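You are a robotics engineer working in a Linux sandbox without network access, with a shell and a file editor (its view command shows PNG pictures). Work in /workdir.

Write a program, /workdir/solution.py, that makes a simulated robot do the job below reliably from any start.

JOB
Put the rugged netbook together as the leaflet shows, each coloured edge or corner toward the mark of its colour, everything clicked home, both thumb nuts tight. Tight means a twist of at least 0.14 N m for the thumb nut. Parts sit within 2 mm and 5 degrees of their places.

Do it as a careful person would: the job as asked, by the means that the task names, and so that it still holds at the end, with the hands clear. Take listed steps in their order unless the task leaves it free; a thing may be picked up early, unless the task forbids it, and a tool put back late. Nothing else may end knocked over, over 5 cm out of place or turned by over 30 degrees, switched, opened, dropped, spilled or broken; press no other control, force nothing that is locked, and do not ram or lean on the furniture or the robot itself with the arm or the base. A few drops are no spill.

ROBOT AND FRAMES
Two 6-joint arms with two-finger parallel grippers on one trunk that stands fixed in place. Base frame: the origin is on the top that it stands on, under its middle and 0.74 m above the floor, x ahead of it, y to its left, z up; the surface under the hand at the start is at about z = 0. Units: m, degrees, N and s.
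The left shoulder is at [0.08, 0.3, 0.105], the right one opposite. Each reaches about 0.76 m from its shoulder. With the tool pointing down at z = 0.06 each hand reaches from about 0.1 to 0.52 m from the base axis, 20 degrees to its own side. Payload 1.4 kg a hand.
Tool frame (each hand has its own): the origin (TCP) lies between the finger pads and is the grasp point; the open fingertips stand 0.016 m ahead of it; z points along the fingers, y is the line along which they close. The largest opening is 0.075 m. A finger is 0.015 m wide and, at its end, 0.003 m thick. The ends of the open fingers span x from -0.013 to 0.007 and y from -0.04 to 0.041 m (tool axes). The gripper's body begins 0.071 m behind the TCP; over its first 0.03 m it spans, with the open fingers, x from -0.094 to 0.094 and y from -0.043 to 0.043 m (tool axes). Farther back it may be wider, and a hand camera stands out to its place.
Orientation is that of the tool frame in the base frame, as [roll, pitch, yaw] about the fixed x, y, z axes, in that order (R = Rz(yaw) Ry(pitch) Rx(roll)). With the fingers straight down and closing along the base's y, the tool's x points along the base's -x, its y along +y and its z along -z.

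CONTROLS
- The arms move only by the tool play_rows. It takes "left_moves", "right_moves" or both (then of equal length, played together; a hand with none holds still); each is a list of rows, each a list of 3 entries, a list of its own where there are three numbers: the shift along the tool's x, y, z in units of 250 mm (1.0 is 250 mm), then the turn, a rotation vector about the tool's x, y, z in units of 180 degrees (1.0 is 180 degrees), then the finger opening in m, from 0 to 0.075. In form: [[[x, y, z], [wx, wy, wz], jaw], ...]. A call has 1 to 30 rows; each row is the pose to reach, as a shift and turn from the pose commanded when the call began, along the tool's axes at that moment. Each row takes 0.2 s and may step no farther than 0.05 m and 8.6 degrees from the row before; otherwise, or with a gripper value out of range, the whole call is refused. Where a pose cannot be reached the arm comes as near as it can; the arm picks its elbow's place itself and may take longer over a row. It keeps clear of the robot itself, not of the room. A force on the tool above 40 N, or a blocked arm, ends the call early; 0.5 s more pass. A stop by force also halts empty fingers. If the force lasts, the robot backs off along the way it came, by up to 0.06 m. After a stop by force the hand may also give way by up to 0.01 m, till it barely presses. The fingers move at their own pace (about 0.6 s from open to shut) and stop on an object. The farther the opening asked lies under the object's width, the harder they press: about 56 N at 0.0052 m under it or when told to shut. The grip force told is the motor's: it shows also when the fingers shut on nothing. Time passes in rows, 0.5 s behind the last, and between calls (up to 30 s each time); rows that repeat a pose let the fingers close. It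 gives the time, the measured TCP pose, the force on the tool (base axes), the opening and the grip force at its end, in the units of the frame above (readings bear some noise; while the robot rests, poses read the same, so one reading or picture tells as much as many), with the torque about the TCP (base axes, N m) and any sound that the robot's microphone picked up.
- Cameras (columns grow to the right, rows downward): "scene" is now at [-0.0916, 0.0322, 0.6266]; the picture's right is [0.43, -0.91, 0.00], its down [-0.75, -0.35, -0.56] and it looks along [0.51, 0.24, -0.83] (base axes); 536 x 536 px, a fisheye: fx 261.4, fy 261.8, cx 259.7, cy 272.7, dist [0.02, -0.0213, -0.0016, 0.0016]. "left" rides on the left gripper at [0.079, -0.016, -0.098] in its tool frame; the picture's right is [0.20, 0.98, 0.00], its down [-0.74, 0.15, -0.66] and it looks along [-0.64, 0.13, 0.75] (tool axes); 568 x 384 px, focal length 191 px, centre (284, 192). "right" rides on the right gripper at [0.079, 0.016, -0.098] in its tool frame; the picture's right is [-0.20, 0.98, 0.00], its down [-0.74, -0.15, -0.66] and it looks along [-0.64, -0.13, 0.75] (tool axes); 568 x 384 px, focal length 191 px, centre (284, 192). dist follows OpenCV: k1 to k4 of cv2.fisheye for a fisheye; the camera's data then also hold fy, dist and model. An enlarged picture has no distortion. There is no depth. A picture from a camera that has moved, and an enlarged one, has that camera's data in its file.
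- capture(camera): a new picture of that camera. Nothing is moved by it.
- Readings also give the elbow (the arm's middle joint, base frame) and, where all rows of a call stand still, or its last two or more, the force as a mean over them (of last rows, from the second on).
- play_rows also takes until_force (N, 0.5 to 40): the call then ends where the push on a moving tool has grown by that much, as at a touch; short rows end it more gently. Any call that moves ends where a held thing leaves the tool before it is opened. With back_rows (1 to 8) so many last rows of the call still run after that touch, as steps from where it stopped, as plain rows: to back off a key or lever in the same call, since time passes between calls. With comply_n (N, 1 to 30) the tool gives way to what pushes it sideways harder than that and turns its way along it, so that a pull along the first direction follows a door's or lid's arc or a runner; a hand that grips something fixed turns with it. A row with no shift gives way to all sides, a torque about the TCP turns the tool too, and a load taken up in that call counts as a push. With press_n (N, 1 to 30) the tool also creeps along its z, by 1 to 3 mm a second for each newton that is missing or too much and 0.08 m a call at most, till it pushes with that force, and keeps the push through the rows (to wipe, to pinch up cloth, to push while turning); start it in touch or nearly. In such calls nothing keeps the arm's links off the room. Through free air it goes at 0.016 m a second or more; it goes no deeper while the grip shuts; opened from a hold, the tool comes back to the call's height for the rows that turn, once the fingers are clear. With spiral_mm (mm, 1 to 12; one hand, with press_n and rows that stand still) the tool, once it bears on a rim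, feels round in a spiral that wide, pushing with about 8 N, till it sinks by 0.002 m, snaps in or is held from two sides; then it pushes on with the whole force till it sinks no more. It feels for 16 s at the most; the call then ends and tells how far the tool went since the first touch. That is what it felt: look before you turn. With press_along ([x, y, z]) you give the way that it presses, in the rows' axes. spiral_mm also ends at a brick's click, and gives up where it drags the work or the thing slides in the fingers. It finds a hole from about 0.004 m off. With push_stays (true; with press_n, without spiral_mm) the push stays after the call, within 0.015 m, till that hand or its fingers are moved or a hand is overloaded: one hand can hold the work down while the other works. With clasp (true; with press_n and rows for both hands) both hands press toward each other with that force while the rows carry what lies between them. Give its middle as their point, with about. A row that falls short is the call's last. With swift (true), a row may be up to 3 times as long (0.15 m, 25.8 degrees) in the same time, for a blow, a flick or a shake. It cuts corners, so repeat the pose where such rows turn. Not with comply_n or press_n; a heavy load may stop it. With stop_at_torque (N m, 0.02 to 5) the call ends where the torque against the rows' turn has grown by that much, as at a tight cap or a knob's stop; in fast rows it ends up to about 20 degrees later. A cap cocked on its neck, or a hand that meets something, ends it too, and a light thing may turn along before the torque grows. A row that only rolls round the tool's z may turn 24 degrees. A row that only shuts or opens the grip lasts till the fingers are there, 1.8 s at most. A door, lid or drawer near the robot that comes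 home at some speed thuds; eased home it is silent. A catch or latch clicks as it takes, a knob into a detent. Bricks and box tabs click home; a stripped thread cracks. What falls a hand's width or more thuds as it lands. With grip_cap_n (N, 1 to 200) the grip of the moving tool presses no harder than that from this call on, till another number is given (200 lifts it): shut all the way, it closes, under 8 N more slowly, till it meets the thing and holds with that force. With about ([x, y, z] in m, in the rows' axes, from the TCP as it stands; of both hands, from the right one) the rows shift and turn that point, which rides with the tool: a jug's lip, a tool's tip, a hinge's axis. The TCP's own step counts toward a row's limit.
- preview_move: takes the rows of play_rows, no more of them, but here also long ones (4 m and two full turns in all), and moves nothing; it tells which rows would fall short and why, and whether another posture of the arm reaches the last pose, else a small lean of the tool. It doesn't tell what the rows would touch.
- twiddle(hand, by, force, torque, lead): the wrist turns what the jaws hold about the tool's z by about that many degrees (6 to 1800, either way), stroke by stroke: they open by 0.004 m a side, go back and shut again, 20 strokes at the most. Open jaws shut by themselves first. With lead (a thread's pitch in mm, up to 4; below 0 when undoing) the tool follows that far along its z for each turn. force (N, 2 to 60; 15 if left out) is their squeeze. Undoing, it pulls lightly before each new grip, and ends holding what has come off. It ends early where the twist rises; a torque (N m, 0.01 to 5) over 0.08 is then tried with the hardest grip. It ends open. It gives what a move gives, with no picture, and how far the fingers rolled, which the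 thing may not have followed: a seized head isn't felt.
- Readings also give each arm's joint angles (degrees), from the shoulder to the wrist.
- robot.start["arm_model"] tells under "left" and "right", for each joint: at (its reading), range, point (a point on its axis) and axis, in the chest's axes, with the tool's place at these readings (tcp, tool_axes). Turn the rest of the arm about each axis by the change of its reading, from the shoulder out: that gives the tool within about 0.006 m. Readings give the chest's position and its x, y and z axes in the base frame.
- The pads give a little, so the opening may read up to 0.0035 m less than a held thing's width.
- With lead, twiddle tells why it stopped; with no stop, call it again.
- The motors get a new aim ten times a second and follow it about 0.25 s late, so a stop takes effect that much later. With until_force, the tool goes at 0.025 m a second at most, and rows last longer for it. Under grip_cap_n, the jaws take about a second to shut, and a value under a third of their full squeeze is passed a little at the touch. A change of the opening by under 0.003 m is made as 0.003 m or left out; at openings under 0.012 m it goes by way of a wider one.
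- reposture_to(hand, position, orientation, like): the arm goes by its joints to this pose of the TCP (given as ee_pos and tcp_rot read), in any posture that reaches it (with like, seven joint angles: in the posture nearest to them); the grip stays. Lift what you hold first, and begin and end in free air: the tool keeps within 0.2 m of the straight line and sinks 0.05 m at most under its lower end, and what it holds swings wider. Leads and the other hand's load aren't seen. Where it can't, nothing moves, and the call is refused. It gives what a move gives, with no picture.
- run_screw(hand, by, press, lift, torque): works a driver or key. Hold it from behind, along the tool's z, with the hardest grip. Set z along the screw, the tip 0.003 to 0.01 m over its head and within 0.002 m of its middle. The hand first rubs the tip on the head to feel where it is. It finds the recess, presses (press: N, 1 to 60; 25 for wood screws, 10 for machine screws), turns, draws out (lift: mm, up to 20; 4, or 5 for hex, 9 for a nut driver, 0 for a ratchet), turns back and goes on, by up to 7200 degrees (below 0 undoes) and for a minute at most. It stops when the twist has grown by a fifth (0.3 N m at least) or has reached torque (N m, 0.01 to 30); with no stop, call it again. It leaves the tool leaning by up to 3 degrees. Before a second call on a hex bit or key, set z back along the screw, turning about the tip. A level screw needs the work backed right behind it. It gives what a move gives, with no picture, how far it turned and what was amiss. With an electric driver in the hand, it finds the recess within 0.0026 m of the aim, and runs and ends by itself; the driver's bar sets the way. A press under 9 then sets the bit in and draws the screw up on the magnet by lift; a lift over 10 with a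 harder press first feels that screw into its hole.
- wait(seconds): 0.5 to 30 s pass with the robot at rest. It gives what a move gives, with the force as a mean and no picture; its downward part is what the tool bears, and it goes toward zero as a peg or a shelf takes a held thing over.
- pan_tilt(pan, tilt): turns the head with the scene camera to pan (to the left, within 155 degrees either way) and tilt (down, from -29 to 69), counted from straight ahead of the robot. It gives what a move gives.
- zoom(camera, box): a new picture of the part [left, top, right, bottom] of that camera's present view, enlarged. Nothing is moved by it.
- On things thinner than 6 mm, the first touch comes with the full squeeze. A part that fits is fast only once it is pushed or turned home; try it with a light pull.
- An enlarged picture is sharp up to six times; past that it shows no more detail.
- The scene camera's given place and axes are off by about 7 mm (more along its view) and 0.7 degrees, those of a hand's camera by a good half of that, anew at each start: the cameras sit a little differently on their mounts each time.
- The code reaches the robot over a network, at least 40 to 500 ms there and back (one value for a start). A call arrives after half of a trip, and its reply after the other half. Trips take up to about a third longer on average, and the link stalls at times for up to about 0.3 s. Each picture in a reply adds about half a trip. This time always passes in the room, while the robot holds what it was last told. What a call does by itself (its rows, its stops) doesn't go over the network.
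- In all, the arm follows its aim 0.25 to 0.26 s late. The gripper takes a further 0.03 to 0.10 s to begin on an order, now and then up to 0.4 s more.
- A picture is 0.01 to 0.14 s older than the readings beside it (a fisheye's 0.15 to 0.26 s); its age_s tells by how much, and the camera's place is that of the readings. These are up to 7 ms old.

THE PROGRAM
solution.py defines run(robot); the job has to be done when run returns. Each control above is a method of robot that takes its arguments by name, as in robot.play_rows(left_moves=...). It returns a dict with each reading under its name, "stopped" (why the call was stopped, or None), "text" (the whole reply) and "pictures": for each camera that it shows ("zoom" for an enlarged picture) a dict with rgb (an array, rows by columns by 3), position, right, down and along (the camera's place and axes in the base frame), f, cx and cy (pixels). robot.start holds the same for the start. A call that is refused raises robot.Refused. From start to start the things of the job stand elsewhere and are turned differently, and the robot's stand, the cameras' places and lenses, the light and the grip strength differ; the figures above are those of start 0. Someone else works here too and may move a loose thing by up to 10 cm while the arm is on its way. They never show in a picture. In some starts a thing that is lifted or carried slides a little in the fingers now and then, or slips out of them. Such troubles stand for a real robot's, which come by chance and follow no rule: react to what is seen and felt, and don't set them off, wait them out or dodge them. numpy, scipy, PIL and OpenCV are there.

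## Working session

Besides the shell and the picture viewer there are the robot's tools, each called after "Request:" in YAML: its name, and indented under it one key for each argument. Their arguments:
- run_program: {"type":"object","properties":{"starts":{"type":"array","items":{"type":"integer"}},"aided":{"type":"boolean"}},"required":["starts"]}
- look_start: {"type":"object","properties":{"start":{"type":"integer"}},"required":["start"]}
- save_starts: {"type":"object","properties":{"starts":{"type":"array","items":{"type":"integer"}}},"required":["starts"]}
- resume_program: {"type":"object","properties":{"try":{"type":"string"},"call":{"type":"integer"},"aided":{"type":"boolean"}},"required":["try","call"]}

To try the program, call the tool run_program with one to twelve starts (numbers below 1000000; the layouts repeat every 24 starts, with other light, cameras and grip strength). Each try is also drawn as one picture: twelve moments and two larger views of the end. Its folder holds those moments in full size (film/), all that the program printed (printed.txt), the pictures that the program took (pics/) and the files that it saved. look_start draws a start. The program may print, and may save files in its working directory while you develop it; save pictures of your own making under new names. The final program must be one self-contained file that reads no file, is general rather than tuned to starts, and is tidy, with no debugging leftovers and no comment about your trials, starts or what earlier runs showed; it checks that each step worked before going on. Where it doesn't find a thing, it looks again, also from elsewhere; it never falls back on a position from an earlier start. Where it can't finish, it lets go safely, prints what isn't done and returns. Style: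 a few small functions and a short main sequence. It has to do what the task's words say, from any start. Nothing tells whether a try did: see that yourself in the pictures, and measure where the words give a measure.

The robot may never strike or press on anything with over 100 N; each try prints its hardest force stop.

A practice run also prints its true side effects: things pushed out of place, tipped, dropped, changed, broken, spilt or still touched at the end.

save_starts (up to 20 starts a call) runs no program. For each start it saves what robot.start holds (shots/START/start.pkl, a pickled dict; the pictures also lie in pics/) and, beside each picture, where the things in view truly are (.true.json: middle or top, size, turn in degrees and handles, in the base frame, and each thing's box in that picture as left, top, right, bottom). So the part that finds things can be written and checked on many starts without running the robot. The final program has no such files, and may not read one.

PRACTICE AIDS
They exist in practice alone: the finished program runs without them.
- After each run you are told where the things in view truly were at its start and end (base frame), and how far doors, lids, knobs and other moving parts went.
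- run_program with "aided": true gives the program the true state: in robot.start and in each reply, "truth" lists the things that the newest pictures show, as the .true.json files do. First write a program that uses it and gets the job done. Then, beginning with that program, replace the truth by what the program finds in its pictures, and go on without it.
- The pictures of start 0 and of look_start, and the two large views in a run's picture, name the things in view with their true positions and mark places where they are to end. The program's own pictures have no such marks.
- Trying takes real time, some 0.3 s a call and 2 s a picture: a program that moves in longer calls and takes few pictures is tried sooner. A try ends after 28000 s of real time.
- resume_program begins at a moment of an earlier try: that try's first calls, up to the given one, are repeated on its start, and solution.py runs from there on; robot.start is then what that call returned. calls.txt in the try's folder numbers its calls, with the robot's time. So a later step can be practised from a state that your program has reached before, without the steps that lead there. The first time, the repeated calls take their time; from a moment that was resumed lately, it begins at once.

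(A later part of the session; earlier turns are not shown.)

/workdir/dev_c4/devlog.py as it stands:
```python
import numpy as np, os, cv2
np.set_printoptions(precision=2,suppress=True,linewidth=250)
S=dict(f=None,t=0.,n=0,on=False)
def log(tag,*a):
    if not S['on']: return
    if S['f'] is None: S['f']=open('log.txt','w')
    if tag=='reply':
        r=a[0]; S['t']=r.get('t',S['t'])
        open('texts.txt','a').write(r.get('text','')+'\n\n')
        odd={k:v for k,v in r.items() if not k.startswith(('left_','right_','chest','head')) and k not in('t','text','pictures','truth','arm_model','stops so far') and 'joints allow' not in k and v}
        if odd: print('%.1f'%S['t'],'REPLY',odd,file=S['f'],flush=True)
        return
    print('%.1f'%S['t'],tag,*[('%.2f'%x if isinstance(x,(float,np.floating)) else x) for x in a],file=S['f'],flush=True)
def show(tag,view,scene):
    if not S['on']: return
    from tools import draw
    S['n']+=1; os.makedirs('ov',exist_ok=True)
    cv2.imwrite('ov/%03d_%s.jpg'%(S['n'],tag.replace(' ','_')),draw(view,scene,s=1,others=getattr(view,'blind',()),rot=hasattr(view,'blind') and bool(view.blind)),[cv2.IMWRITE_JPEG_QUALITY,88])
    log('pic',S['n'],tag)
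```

```bash
cd /workdir && cat dev/work.py
```

```text
from survey import *


# ---------------------------------------------------------------- looking closely

def spin(kind):
    """Whether a turn of such a part about its upright shows; as a factor for the doubt about that turn."""
    return 0.001 if KINDS[kind].turns > 2 else 1


def measure(view, part, guess, doubt, others):
    """Fits the part near the guess or else askew; returns its place and the share of its edges that were seen."""
    place, share, _ = best_fit(view, part.shape, guess, doubt, others, (3, 2, 1, 0.6), 6)
    if share < 0.85:
        tilt = min(12, 0.45 / np.abs(part.shape.corners).max())
        doubt = spread((6, 6, 4), (tilt, tilt, 1.5 * tilt * spin(part.kind)))
        askew = best_fit(view, part.shape, guess @ flat(z=0.003), doubt, others, (5, 3, 2, 1, 0.6), 40 if share < 0.7 else 15)
        log('askew', share, askew[1], between(guess, askew[0]) * U)
        place, share, _ = askew if askew[1] > share + 0.15 else (place, share, _)
    return view.place @ place, share


def locate(job, arm, part, radius):
    """Finds a part on the bench within radius of where it is thought to lie; returns the share of its edges seen."""
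    view = arm.look(apply(part.place, part.shape.corners), radius + 0.008)
    guess, turns, tilt = inv(view.place) @ part.place, KINDS[part.kind].turns, 5 if part.kind == 'heat sink' else 0.7
    alike = 1
    if radius:
        yaws = [0] if turns > 2 else range(-12, 13, 4) if radius < 0.05 else range(0, 360 // turns, 6)
        alike, guess = search(view, part.shape, guess, radius, yaws, seen_from(view, job.screens(part.kind)))
        log('search', part.kind, radius, float(alike))
        if alike < 0.35:
            show('nofind', view, [(part.shape, guess)])
            return 0
    place, share = measure(view, part, guess, spread((6, 6, 5), (tilt, tilt, 4 * spin(part.kind))), view.blind)
    log('locate', part.kind, share, between(part.place, place) * U, place[:3, 3] * 1e3)
    log('TRUE', part.kind, place)
    show('locate', view, [(part.shape, inv(view.place) @ place)])
    if share < (0.45 if alike > 0.6 else 0.75):
        return 0
    part.place = place
    return share


def rummage(job, view, kind, target, radius):
    """Looks near the target for a part that may lie askew on other things; returns it with a rating."""
    shape, turns, found = SHAPES[kind], KINDS[kind].turns, []
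    others = seen_from(view, [*job.furniture, *job.things()])
    for height in (0, 0.012, BOARD_HEIGHT + 0.004, BOARD_HEIGHT + 0.017):
        guess = inv(view.place) @ flat(*target[:2], height)
        first, guess = search(view, shape, guess, radius, range(0, 360 // turns if turns < 3 else 1, 6), others, True)
        place, share = measure(view, Part(kind, guess), guess, spread((6, 6, 6), (5, 5, 5 * spin(kind))), others)
        alike, _ = search(view, shape, inv(view.place) @ place, 2 * MM, [0], others)
        log('rummage', kind, height, float(first), float(alike), share, place[:3, 3] * 1e3, yaw_of(place), np.degrees(np.arccos(place[2, 2])))
        found.append(((alike + share / 2) * (alike > 0.4 and share > 0.5), Part(kind, place)))
    return max(found, key=lambda pair: pair[0])


def register(job, arm, view, doubt):
    """Corrects the arm's idea of where its hand is by what the view shows of the netbook."""
    guess = inv(view.place) @ job.netbook
    others = seen_from(view, [(part.shape, part.place) for part in job.loose if part is arm.held or job.in_netbook(part)])
    place, share, _ = fit(view, job.built, guess, spread(doubt, doubt / 6), others, (doubt + 2, doubt / 2 + 1.5, 1.5, 1))
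    log('register', share, between(guess, place) * U)
    if share < (0.5 if doubt > 3 else 0.25):
        show('noreg', view, [(job.built, place)])
        raise Mishap("the netbook isn't seen where it stood")
    arm.drift = job.netbook @ inv(view.place @ place) @ arm.drift
    view.place = arm.hand() @ arm.mount


def regauge(job, arm, view, reach):
    """Measures how the held part sits between the fingers, where it may have slid."""
    part, closing, guess = arm.held, np.abs(arm.grasp[:3, 1]) > 0.7, inv(arm.grasp @ arm.mount)
    others, share = seen_from(view, [(job.built, job.netbook)]), -1
    for shift, pivot, tries in ((max(reach / 2, 1.5), reach, 8), (5, 8, 30)):
        doubt = spread(np.where(closing, 0.3, shift), np.where(closing, pivot, shift / 8) * [1, 1, spin(part.kind)])
        if share < 0.6:
            found = best_fit(view, part.shape, guess, doubt, others, (min(pivot, 5), min(0.6 * pivot, 3), 1, 0.6, 0.6), tries, 0.7)
            log('regauge', found[1], between(guess, found[0]) * U)
            place, share = found[:2] if found[1] > share + 0.08 else (place, share)
    show('held', view, [(part.shape, place), (job.built, inv(view.place) @ job.netbook)])
    if share < 0.35:
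        raise Mishap(f"the {part.kind} isn't seen between the fingers")
    arm.grasp, part.place = inv(arm.mount @ place), view.place @ place
    log('TRUE', part.kind, part.place)


def sight_load(job, arm, doubt):
    """Looks at the netbook and at the part that the hand holds over it."""
    arm.held.place = arm.hand() @ inv(arm.grasp)
    view = arm.look(apply(arm.held.place, arm.held.shape.corners), 0.2 if doubt > 3 else 0.04)
    register(job, arm, view, doubt)
    regauge(job, arm, view, max(doubt, 2))


def inspect(job, arm, part, doubt=2):
    """Measures where a part lies in the netbook."""
    view = arm.look(apply(part.place, part.shape.corners), 0.2 if doubt > 3 else 0.04)
    register(job, arm, view, doubt)
    place, share = measure(view, part, inv(view.place) @ part.place, spread((3, 3, 2), (2, 2, 4 * spin(part.kind))),
                           seen_from(view, [(job.built, job.netbook)]))
    log('inspect', part.kind, share, between(part.place, place) * U)
    log('TRUE', part.kind, place)
    show('inspect', view, [(part.shape, inv(view.place) @ place), (job.built, inv(view.place) @ job.netbook)])
    if share < 0.4:
        job.lose(part)
        raise Mishap(f"the {part.kind} isn't seen where it was put")
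    part.place = place


def misfit(kind, goal, place):
    """How far the part's guides lie to the side of the goal and how far above it, and the part's tilt."""
    off, lever, turns = between(goal, place), KINDS[kind].lever * MM, KINDS[kind].turns
    twist = (off[5] + np.pi / turns) % (2 * np.pi / turns) - np.pi / turns
    tilt = np.linalg.norm((inv(goal) @ place)[:2, 2])
    log('misfit', off * U)
    return np.linalg.norm(off[:2]) + lever * abs(twist) / 2, off[2] + lever * tilt / 2, tilt


# ---------------------------------------------------------------- taking parts and putting them down

def settle(arm, goal, rise, tolerance, lever):
    """Corrects the posture until the shoulder alone would lower the hand to the goal; returns how far it was off."""
    errors = []
    for attempt in range(20):
        landing = arm.swung(arm.angles, goal[2, 3])
        miss = np.r_[goal[:3, 3] - arm.hand(landing)[:3, 3], turn_of(goal @ inv(arm.hand(landing)))]
        error = np.linalg.norm(miss[:2]) + abs(miss[5]) * lever * MM
        above, tilt = arm.hand()[2, 3] - goal[2, 3], np.degrees(np.linalg.norm(miss[3:5]))
        errors.append(error + max(above - 2 * rise, 0))
        log('align', attempt, miss * U, 'above', above * 1e3)
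        posed = tilt < 1.5 + attempt / 10 and -4 * MM < above - rise < 5 * MM
        if posed and error < tolerance * (1 + attempt / 8):
            return errors[0]
        if attempt % 5 == 4 and min(errors[-3:]) > 1.5 * MM:  # it may be caught on something
            rise += 4 * MM
            arm.rise(rise - above + 4 * MM, rests=3)
        elif posed and error < 5 * MM:
            steps = np.linalg.solve(arm.chain.jacobian(landing)[np.ix_([2, 0, 1, 5], [1, 3, 4, 5])], miss[[2, 0, 1, 5]])
            arm.adjust([arm.angles + np.r_[0, 0, 0, steps[1:]]])
        else:
            arm.adjust(arm.straight(arm.angles, arm.swung(arm.reach(goal), goal[2, 3] + rise), 0.008))
    raise Mishap(f"the {arm.side} hand doesn't settle")


def descend(arm, height):
    """Lowers the hand to about this height, the last bit in small steps, unless something is in the way."""
    arm.lower(height + 2 * MM)
    for _ in range(6):
        if arm.hand()[2, 3] > height + 0.5 * MM:
            remaining = arm.swung(arm.angles, height) - arm.angles
            arm.send([arm.command + np.clip(0.7 * remaining, 0.0015, 0.005) * [0, 1, 0, 0, 0, 0]])


def take(job, arm, part, hold):
    """From above the part, brings the fingers round it and shuts them."""
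    goal, top = part.place @ hold.grasp, part.shape.corners[:, 2].max() - hold.grasp[2, 3]
    rise = max(top + 5 * MM, 8 * MM, BOARD_HEIGHT * job.in_netbook(part) + 0.018 - goal[2, 3])
    arm.jaw = min(widest(goal, hold.width, job.things(part)), WIDE)
    arm.adjust(arm.line(flat(z=rise + 2 * MM) @ goal))
    settle(arm, goal, rise, 1.2 * MM, hold.width / MM / 2)
    arm.lower(goal[2, 3] + MM)
    arm.trim(goal[2, 3])
    arm.grip(0.0)
    slip = between(hold.grasp, inv(part.place) @ arm.hand())
    log('gripped', slip * U, arm.width * 1e3, hold.width * 1e3, arm.reply[arm.side + '_grip_force'])
    if not -5 * MM < arm.width - hold.width < 1.5 * MM or slip[2] > min(0.7 * top, 4 * MM):
        raise Mishap(f"the fingers didn't close on the {part.kind} as they should")
    arm.held, arm.hold, arm.grasp = part, hold._replace(hand=arm.hand()), nudge(hold.grasp, slip * [1, 0, 1, 0, 1, 0])


def lift(job, arm):
    """Raises the held part, with a pull that stays light if the part is stuck in the netbook."""
    part, before = arm.held, arm.hand()
    arm.rise(0.02, rests=3)
    if job.in_netbook(part) and arm.hand()[2, 3] < before[2, 3] + 0.005:
        arm.follow(arm.line(before))
        release(job, arm)
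        part.seated = arm.clicked = True
        raise Mishap(f'the {part.kind} is fast already')


def strayed(hold, part):
    """How far the part lies from where the hold was planned for, with its turn counted in."""
    return np.linalg.norm(between(hold.hand @ inv(hold.grasp), part.place) * [1, 1, 1, 0.15, 0.15, 0.07])


def approach(job, arm, part, hold):
    """From above the hold, finds the part on the bench, if need be from higher up; returns whether it was seen."""
    share = locate(job, arm, part, 0.025)
    if not share or strayed(hold, part) > 0.02:
        arm.rise(0.05, rests=3)
        if not (locate(job, arm, part, 0.12) or share):
            return False
        share, job.loose = 0, [other for other in job.loose if other is part or other.kind != part.kind
                               or np.linalg.norm(between(other.place, part.place)[:2]) > 0.015]
    if strayed(hold, part) < 0.02 and (share < 0.8 or strayed(hold, part) > 0.008):
        arm.adjust(arm.line(flat(z=0.025) @ part.place @ hold.grasp))
        locate(job, arm, part, 0)
    return True


def pick(job, part, hold):
    """Goes to the part and takes it; returns False if it lies otherwise now, so that a new plan is needed."""
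    arm = job.use(hold.arm)
    arm.jaw, arm.drift, part.place = min(hold.width + 0.024, WIDE), np.eye(4), hold.hand @ inv(hold.grasp)
    arm.travel(arm.reach(flat(z=0.035) @ hold.hand))
    if job.in_netbook(part):
        inspect(job, arm, part, 5)
    elif not approach(job, arm, part, hold):
        job.lose(part)
        return False
    if strayed(hold, part) > 0.02:
        return False
    take(job, arm, part, hold)
    lift(job, arm)
    return True


def release(job, arm):
    """Opens the fingers as far as there is room, and rises."""
    part, arm.held = arm.held, None
    part.place = arm.hand() @ inv(arm.grasp)
    arm.grip(widest(arm.hand(), arm.width + 1.2 * MM, job.things(part)))
    arm.rise(part.shape.corners[:, 2].max() - arm.grasp[2, 3] + 0.012, rests=3)


def lay_down(job, arm, hand):
    """Puts the held part down on the bench, with the hand in this pose."""
    part, arm.drift = arm.held, np.eye(4)
    arm.travel(arm.reach(flat(z=0.014) @ hand))
    with suppress(Mishap):
        settle(arm, hand, 0.01, 1.5 * MM, 0)
    descend(arm, hand[2, 3] - 0.004)
    log('laid', between(hand, arm.hand()) * U)
    release(job, arm)
    part.place = flat(*part.place[:2, 3], (hand @ inv(arm.hold.grasp))[2, 3], yaw_of(part.place))


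# ---------------------------------------------------------------- setting parts into the netbook

FIRM = (10, 15, 20, 25, 30, 35)

# The battery goes into its tight bay one end first, bears on the wall there and lets the other end down. These are its
# shifts (mm) and tilts (degrees) from where it would lie level with the rim, each with the push that it is given (N).
TIPPING = [(pose(np.array(shift) * MM, turn([0, np.radians(tilt), 0])), np.array(push)) for *shift, tilt, push in [
    (-5, 2.5, 7, 4, (0, 0, 0)), (-5, 2.5, -2, 4, (0, 0, 0)), (1, 2.5, -2, 3.5, (2, 0, 0)), (1, 2.5, -5, 1.5, (3, 0, 0)),
    (1, 2.5, -9, 0, (3, 0, 0)), (0, 0, -10, 0, (0, -1.5, 0))]]


def wiggle(arm):
    """Shakes the wrist a little, to help a part that rests on the edge of its guides to slide in."""
    ways = np.array([[1, 0, 1], [0, 1, -1], [-1, 0, 1], [0, -1, -1], [0.5, 0, 0.5], [0, 0.5, 0], [0, 0, 0]])
    arm.send([arm.command + np.r_[0, 0, 0, way * (arm.play[3:] + 0.02)] for way in ways for _ in range(2)], rests=1)


def enter(arm, level, depth):
    """Lowers the held part into its guides, which begin so far above the hand's level at their bottom."""
    def above():
        return arm.hand()[2, 3] - level

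    descend(arm, level + max(depth - 4 * MM, -0.5 * MM))
    log('touch', above() * 1e3, 'depth', depth * 1e3)
    if above() > max(depth - 2 * MM, 2.5 * MM):
        wiggle(arm)
        log('wiggled', above() * 1e3)
    if 2 * MM < above() < depth - 1.5 * MM:
        arm.rise(-above() - 2 * MM, rests=3)
        log('sunk', above() * 1e3)
    if above() > 1.5 * MM:
        arm.press(6)
        log('eased', above() * 1e3)


def stop_for(job, arm, goal):
    """The pose above the goal in which the held part stops, on its catch or as the fingers can't go lower."""
    for height in np.arange(KINDS[arm.held.kind].proud, 20, 0.5) * MM:
        if finger_gap(flat(z=height) @ goal @ arm.grasp, arm.width + 1.2 * MM, job.things(arm.held)) > 0:
            break
    return flat(z=height) @ goal


def aim_at(job, arm, place, tolerance):
    """Brings the held part over this place, looking again after each correction."""
    for look in range(4):
        sight_load(job, arm, 1.5 if look else 5)
        if settle(arm, place @ arm.grasp, 0.008, tolerance, KINDS[arm.held.kind].lever) < 2.5 * MM and look:
            return


def insert(job, seat, hold):
    """Carries the held part to its seat and sets it in, trying again till it clicks or is seen within its guides."""
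    arm, goal, kind, allowance = hold.arm, hold.hand @ inv(hold.grasp), KINDS[seat.kind], np.eye(4)
    entry = flat(z=job.netbook[2, 3] + seat.entry - goal[2, 3]) @ goal
    (first, _), *later = [(entry @ step, push) for step, push in TIPPING] if seat.kind == 'battery' else [(entry, 0)]
    arm.travel(arm.reach(flat(z=0.02) @ first @ arm.grasp))
    for attempt in range(6):
        aim_at(job, arm, allowance @ first, (1.5 if later else 0.6) * MM)
        stop = stop_for(job, arm, goal)
        depth = entry[2, 3] - stop[2, 3]
        if depth < -2.5 * MM:
            raise Mishap(f'the {seat.kind} is held too low')
        for place, push in later:
            arm.bear(arm.angles, goal[:3, :3] @ push)
            arm.follow(arm.line(place @ arm.grasp))
            log('tipped', between(entry, arm.hand() @ inv(arm.grasp)) * U, arm.reply.get(arm.side + '_mean force'))
            arm.bear(arm.angles)
        enter(arm, (stop @ arm.grasp)[2, 3], depth)
        if job.clicked():
            return
        sight_load(job, arm, 1.5)
        aside, above, tilt = misfit(seat.kind, stop, arm.held.place)
        log('SEATED', attempt, aside * 1e3, above * 1e3, depth * 1e3)
        inside = aside < 2.5 * MM and above < depth - 2 * MM and tilt * kind.lever < 4
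        resting = aside < (1.2 + attempt / 4) * MM and above < max(depth, 0) + 1.5 * MM
        if kind.push == 'held' and aside < 3 * MM:
            arm.press(*FIRM)
        if job.clicked() or (inside or resting and seat.entry < 7 * MM) and (kind.push != 'held' or attempt > 2):
            return
        # A part that rests on its guides is at a known height, so what the camera says beyond that is its error of depth.
        sight = arm.held.place[:3, 3] - (arm.hand() @ arm.mount)[:3, 3]
        error = np.clip(arm.held.place[2, 3] - entry[2, 3] + 0.5 * MM, -3 * MM, 3 * MM)
        allowance = flat(*sight[:2] / sight[2] * error * (attempt % 3 < 2 and not later))
        log('allowance', allowance[:2, 3] * 1e3)
        arm.rise(max(depth - above, 0) + 0.012, rests=3)
    raise Mishap(f"the {seat.kind} doesn't go into its seat")


def set_in(job, seat, hold):
    """Sets the held part into its seat and lets go."""
    part = hold.arm.held
    for arm in job.arms:
        arm.clicked = False
    insert(job, seat, hold)
    release(job, hold.arm)
    part.place, part.seated = flat(z=KINDS[seat.kind].proud * MM) @ hold.hand @ inv(hold.grasp), True


def hover(job, arm, part, hand):
    """Brings this arm's open hand to a pose over the part in the netbook, and measures where the part lies."""
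    far = arm is not job.at_work or arm.hand()[2, 3] > 0.15 or np.abs(arm.reach(hand) - arm.angles).max() > 0.3
    if far:
        job.use(arm).jaw, arm.drift = 0.04, np.eye(4)
        arm.travel(arm.reach(hand))
    inspect(job, arm, part, 5 if far else 2)


def push(arm, hand, rise, forces):
    """Presses with the shut fingertips where they would be in this pose, coming from that far above it."""
    arm.grip(0.0)
    settle(arm, hand, rise, 1.5 * MM, 0)
    arm.lower(hand[2, 3] - 2 * MM)
    before = arm.hand()[2, 3] - hand[2, 3]
    arm.press(*forces)
    log('PUSHED', before * 1e3, between(hand, arm.hand()) * U, arm.clicked)
    arm.rise(0.012)
    arm.jaw = 0.04
    arm.rise(0.012, rests=3)


def secure(job, seat, part):
    """Pushes on the middle of the part till it has clicked or, if it has no catch, is seen to lie flat in its seat."""
    kind, goal = KINDS[seat.kind], job.netbook @ seat.place
    top = goal @ flat(z=1 - part.shape.cast(UP, np.array([[0, 0, -1], [5 * MM, 0, -1]]))[0].min())
    hold = min(holds(job.arms, 'fingertips', top, job.things(part), 0, 3 * MM, near=job.at_work).values(),
               key=lambda hold: hold.strain)
    log('push', hold.arm.side, hold.strain, hold.arm.strength(hold.arm.solve(hold.hand)))
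    for pushes in range(4):
        if job.clicked():
            return
        hover(job, hold.arm, part, flat(z=kind.proud * MM + 0.022) @ hold.hand)
        aside, above, tilt = misfit(seat.kind, goal, part.place)
        square = aside < 2.2 * MM and above < (kind.proud + 2.2) * MM and tilt < np.radians(3)
        log('CHECK', seat.kind, aside * 1e3, above * 1e3, np.degrees(tilt), square)
        if square and not kind.push and (pushes or above < MM):
            return
        if aside > 3.5 * MM or tilt * kind.lever > 4 + kind.proud or pushes > 1 + square:
            break
        push(hold.arm, hold.hand, max(above, 0) + 0.008, FIRM if kind.push and (square or pushes) else FIRM[:1])
    part.seated = False
    raise Mishap(f"the {seat.kind} doesn't lie in its seat")


# ---------------------------------------------------------------- the thumb nuts

TIGHT = 0.28  # N m as read, of which the joints' friction makes up about 0.07


def stroke_for(job, place):
    """The arm that can turn a nut at this place the farthest, and the hand's poses for that clockwise stroke."""
    hands, runs = np.array([place @ flat(z=2 * MM, yaw=-yaw) for yaw in range(0, 720, 7)]), []
    for arm in job.arms:
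        angles = arm.solve(hands)
        clear = np.minimum(arm.chain.room(angles), arm.chain.room(arm.solve(flat(z=0.015) @ hands))) > 4
        clear[clear] = [ball_gap(arm.balls(posture), job.furniture) > 5 * MM for posture in angles[clear]]
        runs += [(arm, hands[first:last]) for first, last in np.flatnonzero(np.diff(np.r_[0, clear, 0])).reshape(-1, 2)]
    return max(runs, key=lambda run: len(run[1]))


def turn_nut(arm, hands, squeeze):
    """Gives a nut one stroke, piece by piece; returns whether the wrist felt it tight.

    The fingers slide on a tight nut, so their squeeze limits the twist.
    """
    postures = arm.solve(hands)
    now = np.abs(postures[:, 5] - arm.angles[5]).argmin()
    arm.follow([*arm.solve(flat(z=2 * MM) @ hands[now::-1]), postures[0]], ease=True)
    arm.trim(hands[0, 2, 3])
    arm.grip(0.0, grip_cap_n=squeeze, rests=4)
    if not 0.016 < arm.width < 0.022:
        raise Mishap("the fingers didn't close on the nut")
    for piece in np.array_split(postures[1:], len(hands) // 7 + 1):
        arm.follow(piece, rests=1)
        twist = arm.reply[arm.side + '_torque'][2]
        log('TW', twist, arm.width * 1e3, arm.reply[arm.side + '_grip_force'], (arm.hand() - hands[0])[2, 3] * 1e3)
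        if twist > TIGHT:
            break
    arm.grip(0.04, grip_cap_n=200)
    return twist > TIGHT


def tighten(job, seat, part):
    """Turns the nut down until it is felt to be tight in two strokes running, and is seen to be down."""
    goal, tight = job.netbook @ seat.place, False
    arm, hands = stroke_for(job, goal)
    log('STROKE', arm.side, 7 * (len(hands) - 1))
    hover(job, arm, part, flat(z=0.022) @ hands[0])
    for squeeze in (36, 36, 42, 48, 56):
        aside, height, _ = misfit('nut', goal, part.place)
        log('NUT', tight, aside * 1e3, height * 1e3)
        if tight and height < 2 * MM:
            return
        if aside > 3 * MM:
            part.seated = False
            raise Mishap("the nut isn't on its stud")
        arm.jaw = 0.04
        tight = any(turn_nut(arm, hands, squeeze) and turn_nut(arm, hands, squeeze) for _ in range(230 // len(hands)))
        part.place = goal @ flat(z=0 if tight else max(height - 3.5 * MM, 0))
        arm.rise(0.02, rests=3)
        inspect(job, arm, part, 4)
    raise Mishap("the nut doesn't get tight")
```

```bash
cd /workdir && cat dev/main.py dev/whole.py dev/devlog.py dev/exp9.py
```

```text
from work import *


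# ---------------------------------------------------------------- planning the next move

def free_spots(job, part):
    """Places on the blue mat with room for the part, the most comfortable first."""
    things, found = [*job.screens(), (PINK_MAT, job.mat)], []
    outline, turns = part.shape.edges[::12, :3] * [1, 1, 0] + 2 * MM * UP, KINDS[part.kind].turns
    for x, y, yaw in product(np.arange(0.12, 0.5, 0.03), np.arange(-0.45, 0.6, 0.03), range(0, 360 // turns, 45)):
        spot, reaches = flat(x, y, 0, yaw), np.hypot(x - 0.06, y - np.array([0.3, -0.3]))
        if ball_gap(np.c_[apply(spot, outline), np.zeros(len(outline))], things) > 0.025:
            found.append((np.abs(reaches - 0.3).min() + 0.5 * np.abs(reaches - 0.3).max(), spot))
    return [spot for _, spot in sorted(found, key=lambda pair: pair[0])]


def relay(job, part, starts, ends):
    """The easiest move to a spot on the bench from which the part can go on, with the strain of both moves."""
    options = []
    for spot in free_spots(job, part)[:48]:
        middles = holds(job.arms, part.kind, spot, job.things(part), 8 * MM, among={*starts, *ends})
        first, second = easiest(starts, middles), easiest(middles, ends)
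        if first and second:
            options.append((max(first[0], second[0]) + 4, *first[1:]))
        if len(options) > 7:
            break
    return min(options, key=lambda option: option[0], default=None)


def manner(hold):
    return hold.arm.side, *hold.grasp[:2, 1].round(), *(hold.grasp[:2, 3] / 0.012).round()


def choose(job, seat):
    """The part to take for the seat and its holds at the start and the end, which may be a spot on the bench."""
    parts, options = [part for part in job.loose if part.kind == seat.kind], []
    parts = [part for part in parts if job.in_netbook(part)] or parts
    for part in parts:
        spare, lift = (3 * MM, 2.3 * MM) if job.in_netbook(part) else (8 * MM, 0)
        starts = holds(job.arms, seat.kind, part.place, job.things(part), spare, lift)
        ends = holds(job.arms, seat.kind, job.netbook @ seat.place, job.things(part), 3 * MM,
                     lift=(KINDS[seat.kind].proud + 2.3) * MM)
        starts = {key: hold._replace(strain=hold.strain + 2 * job.tried.count(manner(hold))) for key, hold in starts.items()}
        move = easiest(starts, ends)
        log('direct', seat.kind, len(starts), len(ends), move and move[0])
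        if not move or move[0] > 12:
            move = min(filter(None, [move, relay(job, part, starts, ends)]), key=lambda option: option[0], default=None)
        options += [(*move, part)] if move else []
    if not options:
        raise Mishap(f"no way is found to bring the {seat.kind} to its seat")
    return min(options, key=lambda option: option[0])[1:]


def bring(job, seat):
    """Moves a part one step toward the seat: into it, or to a spot on the bench."""
    start, end, part = choose(job, seat)
    log('=====', seat.kind, start.arm.side, start.width * 1e3, 'strain', start.strain, end.strain, 'lean', np.degrees(np.arccos(min(1, end.hand[2, 2]))))
    job.tried.append(manner(start))
    part.seated = np.linalg.norm(between(job.netbook @ seat.place, part.place)[:2]) < 4 * MM  # unless it can be taken
    if pick(job, part, start):
        part.place, part.seated = end.hand @ inv(end.grasp), False
        if job.in_netbook(part):
            set_in(job, seat, end)
        else:
            lay_down(job, end.arm, part.place @ end.arm.grasp)


def look_near(job, kind, target, radius):
    """Looks down on a spot with the nearer hand's camera, and takes note of a part that lies there."""
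    for arm in sorted(job.arms, key=lambda arm: np.linalg.norm(arm.base[:3, 3] - target)):
        arm.jaw, arm.drift = WIDE, np.eye(4)
        if job.lacking(kind) > 0 and (angles := outlook(arm, target)) is not None:
            job.use(arm).travel(angles)
            with suppress(Mishap):
                register(job, arm, arm.look(), 6)
            view = arm.look([target], radius + np.abs(SHAPES[kind].corners).max())
            rating, part = rummage(job, view, kind, target, radius)
            log('RUMMAGED', kind, rating, part.place[:3, 3] * 1e3, yaw_of(part.place), np.degrees(np.arccos(part.place[2, 2])))
            log('TRUE', kind, part.place)
            show('rummage', view, [(part.shape, inv(view.place) @ part.place)])
            if rating > 0.9:
                job.loose.append(part)


def look_for(job, kind):
    """Looks for a lacking part: where it was last seen, over the bench and in the netbook."""
    if job.last_seen is not None:
        look_near(job, kind, job.last_seen, 0.07)
    if job.lacking(kind) > 0:
        job.use(None)
        find_parts(job, [head_look(job, *tile) for tile in TILES])
    for x in (-0.08, 0.08) if job.last_seen is not None else ():
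        look_near(job, kind, apply(job.netbook, [x, 0.02, 0]), 0.1)
    sweep(job)
    if not any(part.kind == kind for part in job.loose):
        raise Mishap(f'no {kind} is seen')


def fill(job, seat):
    """Puts a part into the seat and makes it fast."""
    for _ in range(8):
        for part in [part for part in job.loose if part.seated]:
            (tighten if seat.kind == 'nut' else secure)(job, seat, part)
            return job.finish(seat, part)
        if job.lacking(seat.kind) > 0:
            look_for(job, seat.kind)
        bring(job, seat)
    raise Mishap(f"the {seat.kind} gets no nearer to its seat")


def put_back(job, arm):
    """Lays the held part on its pedestal if it came from one, else on a free spot within easy reach."""
    part, hold = arm.held, arm.hold
    perched = 8 * MM < (hold.hand @ inv(hold.grasp))[2, 3] < 0.02 and KINDS[part.kind].perch > 8
    arm.drift = np.eye(4)
    ends = [end for spot in ([] if perched else free_spots(job, part)[:200])
            for end in holds([arm], part.kind, spot, job.things(part), 8 * MM, among={(arm.side, hold.number)}).values()]
    end = min(ends, key=lambda end: round(end.strain), default=None)
    lay_down(job, arm, end.hand @ inv(end.grasp) @ arm.grasp if end else hold.hand)


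def let_go(job):
    """Puts back what a hand still holds, frees the fingers and parks the arms."""
    for arm in job.arms:
        if part := arm.held:
            part.place = arm.hand() @ inv(arm.grasp)
            arm.rise(0.02, rests=5)
        if part and arm.width > 4 * MM:
            put_back(job, arm)
        elif part:
            arm.held = None
            job.lose(part)
        elif arm.hand()[2, 3] < CRUISE:
            arm.grip(arm.width + 0.008, grip_cap_n=200)
            arm.rise(0.03)
    job.use(None)


def recover(job):
    """Clears the hands after a mishap, and looks whether the netbook has been moved."""
    let_go(job)
    before = job.netbook
    with suppress(Mishap):
        find_netbook(job, 0.12)
    log('netbook', between(before, job.netbook) * U)
    if np.abs(between(before, job.netbook) * [1, 1, 1, 0, 0, 0.15]).max() < 5 * MM:
        job.netbook = before


def persist(job, tries, step, *arguments):
    """Runs a step, clearing up and beginning anew each time that it goes wrong; returns whether it worked."""
    for attempt in range(tries):
        try:
            if attempt:
                recover(job)
            step(job, *arguments)
            return True
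        except Exception as trouble:
            print(trouble)
            log('MISHAP', trouble if isinstance(trouble, Mishap) else __import__('traceback').format_exc())
    return False


def prepare(job):
    """Calibrates the cameras and the arms, and finds the netbook, the furniture and the parts."""
    for arm in job.arms:
        find_fingers(arm)
    job.use(None)
    job.netbook = flat(0.29, 0.12, BOARD_HEIGHT, -90)
    find_netbook(job, 0.16)
    view, seen = head_sighting(job, 0.03, range(-4, 5, 2))
    views = [head_look(job, *tile) for tile in TILES]
    find_furniture(job, views)
    calibrate(job)
    job.head = inv(view.told) @ job.netbook @ inv(seen)
    log('head', between(np.eye(4), job.head) * U)
    for tile in views:
        tile.place = tile.told @ job.head
    find_furniture(job, views)
    find_parts(job, views)
    log('views', views)
    sweep(job)


def run(robot):
    job = Job(robot)
    if persist(job, 3, prepare):
        while job.todo and persist(job, 10, fill, job.todo[0]):
            pass
    persist(job, 3, let_go)
    print('Not fitted: ' + ', '.join(seat.kind for seat in job.todo) if job.todo else 'The netbook is put together.')
import sys; sys.path.insert(0,'/workdir/dev')
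import main, devlog
def run(robot):
    devlog.S['on']=True
    keep=main.Job.finish
    def finish(job,seat,part): keep(job,seat,part); devlog.log('DONE',seat.kind,len(job.todo))
    main.Job.finish=finish
    main.run(robot); devlog.log('END')
import numpy as np, os, cv2, time
T0=time.time()
np.set_printoptions(precision=2,suppress=True,linewidth=250)
S=dict(f=None,t=0.,n=0,on=False)
def log(tag,*a):
    if not S['on']: return
    if S['f'] is None: S['f']=open('log.txt','w')
    if tag=='views':
        import pickle; pickle.dump([(v.rgb.astype(np.uint8),v.f,v.centre,v.told,v.place) for v in a[0]],open('views.pkl','wb')); return
    if tag=='truth':
        S['truth']=a[0].get('truth'); return
    if tag=='TRUE':
        T=S.get('truth')
        if not T: return
        import truth as tr
        from vis import between
        T=T['things'] if isinstance(T,dict) else T
        if not S.get('shown'): S['shown']=1; print('TRUTH',T,file=S['f'],flush=True)
        kind,place=a; c=[t for t in T if tr.NAMES.get(t['name'])==kind]
        if c:
            t=min(c,key=lambda t:np.linalg.norm(np.array(t['centre'])-place[:3,3]))
            print('%.0f'%S['t'],'TRUE',kind,(np.array(t['centre'])*1e3).round(1),t['yaw'],'tilt',t['tilt'],t['foot_top_z'],'mine',(place[:3,3]*1e3).round(1),file=S['f'],flush=True)
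        return
    if tag=='reply':
        r=a[0]; S['t']=r.get('t',S['t'])
        open('texts.txt','a').write(r.get('text','')+'\n\n')
        odd={k:v for k,v in r.items() if not k.startswith(('left_','right_','chest','head')) and k not in('t','text','pictures','truth','arm_model','stops so far') and 'joints allow' not in k and v}
        if odd: print('%.1f'%S['t'],'REPLY',odd,file=S['f'],flush=True)
        return
    print('%.0f/%.0f'%(S['t'],time.time()-T0),tag,*[('%.2f'%x if isinstance(x,(float,np.floating)) else x) for x in a],file=S['f'],flush=True)
def show(tag,view,scene):
    if not S['on']: return
    from tools import draw
    S['n']+=1; os.makedirs('ov',exist_ok=True)
    cv2.imwrite('ov/%03d_%s.jpg'%(S['n'],tag.replace(' ','_')),draw(view,scene,s=1,others=getattr(view,'blind',()),rot=hasattr(view,'blind') and bool(view.blind)),[cv2.IMWRITE_JPEG_QUALITY,88])
    import pickle, shapes
    names={id(v):k for k,v in shapes.SHAPES.items()}
    pickle.dump(dict(n=S['n'],t=S['t'],tag=tag,f=view.f,centre=view.centre,told=view.told,place=view.place,truth=S.get('truth'),scene=[(names.get(id(s),len(s.blocks)),p) for s,p in scene],blind=[(s.corners[:,1].max(),p) for s,p in view.blind]),open('meta.pkl','ab'))
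    log('pic',S['n'],tag)
U=[1e3,1e3,1e3,57.3,57.3,57.3]
import sys; sys.path.insert(0,'/workdir/dev')
import main,work
from main import *
import devlog,os
def run(robot):
    devlog.S['on']=True
    st=int(os.getcwd().split('start')[-1]); job=Job(robot)
    main.sweep=lambda job:None
    if not persist(job,1,prepare): return
    log('PREPARED',[(k,job.lacking(k)) for k in SHAPES if job.lacking(k)])
    main.sweep=sweep
    keep=work.push
    def push2(arm,hand,rise,forces): keep(arm,hand,rise,FIRM if job.todo[0].kind=='fan' else forces)
    work.push=push2
    for k in {18:[0,10,15],1:[12,13,15],6:[15,10,16],8:[0,1,2,3]}[st]:
        log('DONE',SEATS[k].kind,persist(job,3,fill,SEATS[k]))
        if any(s is SEATS[k] for s in job.todo): persist(job,1,let_go); job.loose=[p for p in job.loose if not p.seated]
    persist(job,1,let_go); log('END')
```

```bash
cd /workdir && cat dev/survey.py
```

```text
from scipy.optimize import least_squares
from plan import *


# ---------------------------------------------------------------- the state of the job

class Part:
    def __init__(self, kind, place):
        self.kind, self.shape, self.weight = kind, SHAPES[kind], KINDS[kind].weight
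        self.place, self.seated = place, False


class Job:
    """The arms, the furniture, the netbook with what is in it so far, and the parts that are still loose."""

    def __init__(self, robot):
        self.robot, self.furniture, self.head = robot, [(STANDS, np.eye(4))], np.eye(4)
        self.arms = [Arm(robot, side, self.furniture) for side in ('left', 'right')]
        self.netbook, self.built, self.mat, self.at_work = None, NETBOOK, None, None
        self.loose, self.todo, self.tried, self.last_seen = [], SEATS[:], [], None

    def things(self, but=None):
        """All that lies on the bench, as (shape, pose) pairs."""
        return [(self.built, self.netbook), *[(p.shape, p.place) for p in self.loose if p is not but]]

    def screens(self, but=None):
        """All that hides the mats, except the parts of one kind."""
        return [*self.furniture, (HULL, self.netbook), *[(p.shape, p.place) for p in self.loose if p.kind != but]]

    def clicked(self):
        return any(arm.clicked for arm in self.arms)

    def in_netbook(self, part):
        return HULL.gaps(apply(inv(self.netbook), part.place[None, :3, 3]) * [1, 1, 0])[0] < 0

    def lacking(self, kind):
        return sum(seat.kind == kind for seat in self.todo) - sum(part.kind == kind for part in self.loose)

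    def use(self, arm):
        """Clears the way for this arm; for None, both arms are parked."""
        for other in self.arms:
            if other is not arm:
                other.park()
        self.at_work = arm
        return arm

    def lose(self, part):
        self.loose.remove(part)
        self.last_seen = part.place[:3, 3] * [1, 1, 0] + 0.02 * UP

    def finish(self, seat, part):
        blocks = [(apply(seat.place, lower), apply(seat.place, upper), *rest) for lower, upper, *rest in part.shape.blocks]
        self.built = Shape(self.built.blocks + blocks, 2 * MM)
        self.loose.remove(part)
        self.todo, self.tried, self.last_seen = [other for other in self.todo if other is not seat], [], None


def seen_from(view, things):
    return [*view.blind, *[(shape, inv(view.place) @ place) for shape, place in things]]


# ---------------------------------------------------------------- calibration

def find_fingers(arm):
    """Finds where the camera sits relative to the fingertips, unless an earlier picture has shown that clearly."""
    if arm.clarity < 0.93:
        view, guess = arm.look([arm.hand()[:3, 3] + 0.012 * UP], 0.04), inv(arm.told_mount)
        for shift in product((-8 * MM, -3 * MM, 3 * MM, 8 * MM), repeat=3):
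            tips, share, _ = fit(view, fingers(arm.width), guess, spread(5, 0.4), [], (6, 4, 3, 2, 1, 0.6), guess @ pose(shift))
            if share > arm.clarity:
                arm.mount, arm.clarity = inv(tips), share
        log('FINGERS', arm.clarity, arm.mount[:3, 3] * 1e3)


def viewpoints(arm, netbook, count):
    """Varied postures from which the camera overlooks the netbook."""
    found = []
    for x, y, yaw, lean in product(np.arange(0.18, 0.39, 0.04), np.arange(-0.24, 0.25, 0.04), range(-180, 180, 30), (0, -15)):
        hand = flat(x, netbook[1, 3] + y, 0.08, yaw) @ pose(rotation=turn([0, np.radians(lean), 0]))
        seen, angles = apply(inv(hand @ arm.mount), netbook[:3, 3]), arm.solve(hand)
        if (arm.chain.room(angles) > 3 and seen[2] > 0.85 * np.linalg.norm(seen) and arm.inward * hand[1, 3] < 0.1
                and ball_gap(arm.balls(angles), arm.furniture) > 0.02):
            found.append((seen[2], angles))
    nearest = min(distance for distance, _ in found)
    found = np.array([angles for distance, angles in found if distance < nearest + 0.1])
    chosen = [found[np.abs(found - arm.ready).max(1).argmin()]]
    while len(chosen) < count:
        gaps = np.linalg.norm((found[:, None] - chosen) * [1, 1.5, 1.5, 2, 2, 0.6], axis=2).min(1)
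        chosen.append(found[gaps.argmax()])
    return sorted(chosen, key=lambda angles: angles[5])


def sight_netbook(job, view, radius, yaws):
    """Finds the netbook in a view whose place is known only roughly: its pose there, share and covariance."""
    for drop in (0, 0.012, -0.012):
        _, guess = search(view, job.built, inv(view.place) @ job.netbook @ flat(z=drop), radius, yaws, view.blind)
        found = fit(view, job.built, guess, spread(10, 3), view.blind, (10, 8, 6, 4, 2, 1, 1))
        if found[1] > 0.75:
            break
    log('sight', found[1])
    return found


def calibrate(job):
    """Looks at the netbook from several postures, and fits the joints' errors and the netbook's place to that."""
    sightings, rough = [], job.netbook
    for arm in job.arms:
        for angles in viewpoints(job.use(arm), rough, 4):
            arm.travel(angles)
            find_fingers(arm)
            found = sight_netbook(job, arm.look(), 0.05, range(-9, 10, 3))
            sightings += [(arm, arm.angles, *found)] * bool(found[1] > 0.65)
        if sum(sighting[0] is arm for sighting in sightings) < 2:
            raise Mishap(f"the {arm.side} camera doesn't see the netbook")

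    def adopt(values):
        for arm, errors in zip(job.arms, values[3:].reshape(2, 2, 6)):
            arm.offsets, arm.gains = errors[0] * np.radians(1.5), 1 + errors[1] * 0.012
        job.netbook = rough @ flat(*values[:2] * 0.012, 0, values[2])

    def misses(values):
        adopt(values)
        return np.concatenate([values, *[
            np.linalg.solve(np.linalg.cholesky(covariance + np.diag(spread(0.4, 0.12) ** 2)),
                            between(seen, inv(arm.hand(angles) @ arm.mount) @ job.netbook))
            for arm, angles, seen, _, covariance in sightings]])

    adopt(least_squares(misses, np.zeros(27), loss='soft_l1', f_scale=2, max_nfev=25).x)
    log('N', job.netbook[:3, 3] * 1e3, yaw_of(job.netbook), between(rough, job.netbook) * U)


# ---------------------------------------------------------------- surveying the bench

TILES = [(-53, 48), (-16, 42), (23, 43), (59, 48), (27, 69), (-25, 69)]


def head_look(job, pan, tilt, half=90):
    """An enlarged picture of the middle of the scene camera's view."""
    job.robot.pan_tilt(pan=float(pan), tilt=float(tilt))
    job.robot.wait(seconds=0.5)
    x, y = (job.robot.start['pictures']['scene'][key] for key in ('cx', 'cy'))
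    view = View(*job.robot.zoom(camera='scene', box=[x - half, y - half, x + half, y + half])['pictures'].values())
    view.place, view.blind = view.told @ job.head, []
    return view


def head_sighting(job, radius, yaws):
    """Aims the scene camera at the netbook; returns the view and the netbook's pose in it."""
    x, y, z = job.netbook[:3, 3] - [-0.08, 0, 0.63]
    view = head_look(job, np.degrees(np.arctan2(y, x)), np.degrees(np.arctan2(-z, np.hypot(x, y))), 60 + 300 * radius)
    seen, share, _ = sight_netbook(job, view, radius, yaws)
    if share < 0.5:
        raise Mishap("the netbook isn't seen")
    return view, seen


def find_netbook(job, radius):
    view, seen = head_sighting(job, radius, range(-32, 33, 4))
    found = view.place @ seen
    job.netbook = flat(*found[:2, 3], BOARD_HEIGHT, yaw_of(found))


def patches(grid, mask, rows, columns):
    """The grid's points in each sizeable patch that is left when the mask is opened by such a rectangle."""
    opened = cv2.morphologyEx(mask.astype(np.uint8), cv2.MORPH_OPEN, np.ones((rows, columns)), borderValue=0)
    labels = cv2.connectedComponents(opened)[1]
    found = [grid[labels == k] for k, size in enumerate(np.bincount(labels.ravel())) if k and size > 600]
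    if not found:
        raise Mishap("the bench isn't made out")
    return found


def find_furniture(job, views):
    """Finds the bench's edges with what stands beyond them, the leaflet and the pink mat."""
    grid = plane_grid(flat(0.42, 0.05), (0.46, 0.82), 4 * MM, 0)
    rgb, nearness = np.zeros(grid.shape, np.float32), np.zeros(grid.shape[:2])
    for view in views:
        points = apply(inv(view.place), grid)
        central = unit(points)[..., 2] * view.holds(view.pixels(points))
        better = central > nearness
        rgb[better], nearness[better] = view.colours(view.pixels(points))[better], central[better]
    found = cv2.medianBlur(balanced(rgb, nearness > 0), 5)
    blue, pink = near_hue(found, BLUE, 0.17) & (nearness > 0), near_hue(found, PINK, 0.14)
    bench = np.concatenate(patches(grid, blue, 5, 5))
    (_, right, _), (far, left, _) = np.percentile(bench, [0.05, 99.95], axis=0) / MM
    rest = ~blue & (grid[..., 0] < far * MM) & (grid[..., 1] > right * MM) & (grid[..., 1] < left * MM)
    sheet = max(patches(grid, rest, 81, 21), key=lambda points: points[:, 0].max())
    edge = sheet[sheet[:, 0] < sheet[:, 0].min() + 0.03]
    (x, y), _, yaw = cv2.minAreaRect(max(patches(grid, pink, 3, 3), key=len)[:, :2].astype(np.float32))
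    job.mat = flat(x, y, 0, (yaw + 45) % 90 - 45)
    room = Shape([slab(*sides, -2, top, UNKNOWN, False) for *sides, top in [
        (-200, 1000, -1000, right - 20, 900), (far + 15, 1000, -1000, 1000, 900), (-200, 1000, left + 60, 1000, 300),
        (-200, 1000, -1000, right, 3), (far, 1000, -1000, 1000, 3), (-200, 1000, left, 1000, 3), (-400, -60, -1000, 1000, 3)]])
    job.furniture[1:] = [(room, np.eye(4)), (LEAFLET, flat(sheet[:, 0].min(), edge[:, 1].mean()))]
    log('furniture', far, left, right, job.furniture[2][1][:2, 3] * 1e3, job.mat[:2, 3] * 1e3, yaw_of(job.mat))


def blots(view, hidden):
    """The middle, length and breadth of each patch on the bench that differs from the mats."""
    grid = plane_grid(inv(view.place) @ flat(0.36, 0.07), (0.42, 0.72), 2 * MM, 6 * MM)
    found, *_ = rectify(view, grid, seen_from(view, hidden))
    mask = cv2.morphologyEx((np.linalg.norm(found, axis=2) > 0.22).astype(np.uint8), cv2.MORPH_CLOSE, np.ones((2, 2)))
    for outline in cv2.findContours(mask, cv2.RETR_EXTERNAL, cv2.CHAIN_APPROX_SIMPLE)[0]:
        (column, row), sides, _ = cv2.minAreaRect(outline)
        if cv2.contourArea(outline) > 15 and min(sides) > 3:
            yield flat(0.36, 0.07) @ flat(*(np.array([column, row]) - np.array(grid.shape[1::-1]) // 2) * 2 * MM), \
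                np.sort(sides) * 2 * MM


def identify(job, view, kind, middle, radius, hidden):
    """Fits a part of this kind near the middle of a blot; returns it with a rating, which is 0 where it doesn't fit."""
    shape, others, (turns, _, perch, *_) = SHAPES[kind], seen_from(view, hidden), KINDS[kind]
    on_mat = PINK_MAT.gaps(apply(inv(job.mat), middle[None, :3, 3]))[0] < MM
    guess = inv(view.place) @ middle @ flat(z=perch * MM if on_mat else 0)
    radius += np.linalg.norm(shape.corners.min(0)[:2] + shape.corners.max(0)[:2]) / 2
    _, guess = search(view, shape, guess, radius, range(0, 360 // turns if turns < 3 else 1, 10), others)
    place, share, _ = fit(view, shape, guess, spread((5, 5, 0.1), (0.1, 0.1, 5)), others, (6, 4, 3, 2))
    alike, _ = search(view, shape, place, 2 * MM, [0], others)
    log('cand', kind, float(alike), share, (view.place @ place)[:2, 3] * 1e3, yaw_of(view.place @ place))
    rating = alike + share / 2 - 0.2 * (perch == 0 if on_mat else perch > 5)
    return rating * (alike > 0.6 and share > 0.45), Part(kind, view.place @ place)


def find_parts(job, views):
    """Adds the lacking parts that the views show on the bench: first those that lie free, then those that don't."""
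    for free in (True, False):
        hidden, found = job.screens(), []
        wanted = {kind: np.sort(np.ptp(SHAPES[kind].corners, axis=0)[:2]) for kind in SHAPES if job.lacking(kind) > 0}
        for view in views if wanted else []:
            for middle, sides in blots(view, hidden):
                nearness = [unit(apply(inv(other.place), middle[:3, 3]))[2] for other in (view, *views)]
                for kind, size in wanted.items():
                    fitting = (sides > 0.7 * size).all() and (sides < 1.1 * size + 0.018).all()
                    if fitting and nearness[0] > max(nearness) - 0.02 if free else (sides > 0.4 * size).all():
                        found.append(identify(job, view, kind, middle, abs(sides[1] - size[1]) / 2 + 0.012, hidden))
        for rating, part in sorted(found, key=lambda pair: -pair[0]):
            taken = any(ball_gap(np.r_[part.place[:3, 3], 0.02 if other.kind == part.kind else 0.008][None],
                                 [(other.shape, other.place)]) < 0 for other in job.loose)
            if rating > 1.08 and job.lacking(part.kind) > 0 and not taken:
                job.loose.append(part)
                log('found', part.kind, rating, part.place[:3, 3] * 1e3, yaw_of(part.place))


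def outlook(arm, target):
    """The posture that gives the hand's camera the best sight of a point on the bench, or None."""
    hands = [arm.base @ flat(yaw=bearing) @ flat(distance, 0, 0.11, twist) @ pose(rotation=turn([0, np.radians(lean), 0]))
             for bearing, distance, twist, lean in product(range(-84, 85, 12), (0.22, 0.29, 0.36), range(-90, 91, 30),
                                                           (0, -15, -30))]
    seen = np.array([apply(inv(hand @ arm.mount), target) for hand in hands])
    for k in np.argsort(np.linalg.norm(unit(seen) - [0, -0.3, 0.95], axis=1) + 2 * np.abs(seen[:, 2] - 0.25))[:300]:
        angles, eye = arm.solve(hands[k]), (hands[k] @ arm.mount)[:3, 3]
        sight = np.c_[np.linspace(eye, target + 0.01 * UP, 30), np.zeros(30)]
        if arm.chain.room(angles) > 3 and ball_gap(np.r_[arm.balls(angles), sight], arm.furniture) > 5 * MM:
            if arm.route(arm.ready, angles)[0] > 5 * MM:
                return angles


def sweep(job):
    """Goes over the bench with the hands' cameras while parts are lacking, beginning where the head sees least."""
    targets = [(0.14, 0.56), *apply(job.furniture[2][1], [[0.1, 0.28, 0], [0.1, -0.28, 0]])[:, :2], (0.14, -0.4),
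               (0.4, 0.56), (0.22, 0.36), (0.46, 0.25), (0.46, 0), (0.5, -0.3), (0.28, -0.18), (0.14, 0.05)]
    for x, y in targets:
        if any(job.lacking(kind) > 0 for kind in SHAPES):
            arm, target = job.arms[int(y < 0)], np.array([x, y, 0])
            arm.jaw, arm.drift = WIDE, np.eye(4)
            if (angles := outlook(arm, target)) is not None:
                job.use(arm).travel(angles)
                view = arm.look([target], 0.18)
                find_parts(job, [view])
                log('sweep', x, y, [kind for kind in SHAPES if job.lacking(kind)])
                show('sweep', view, seen_from(view, job.things()[1:]))
```

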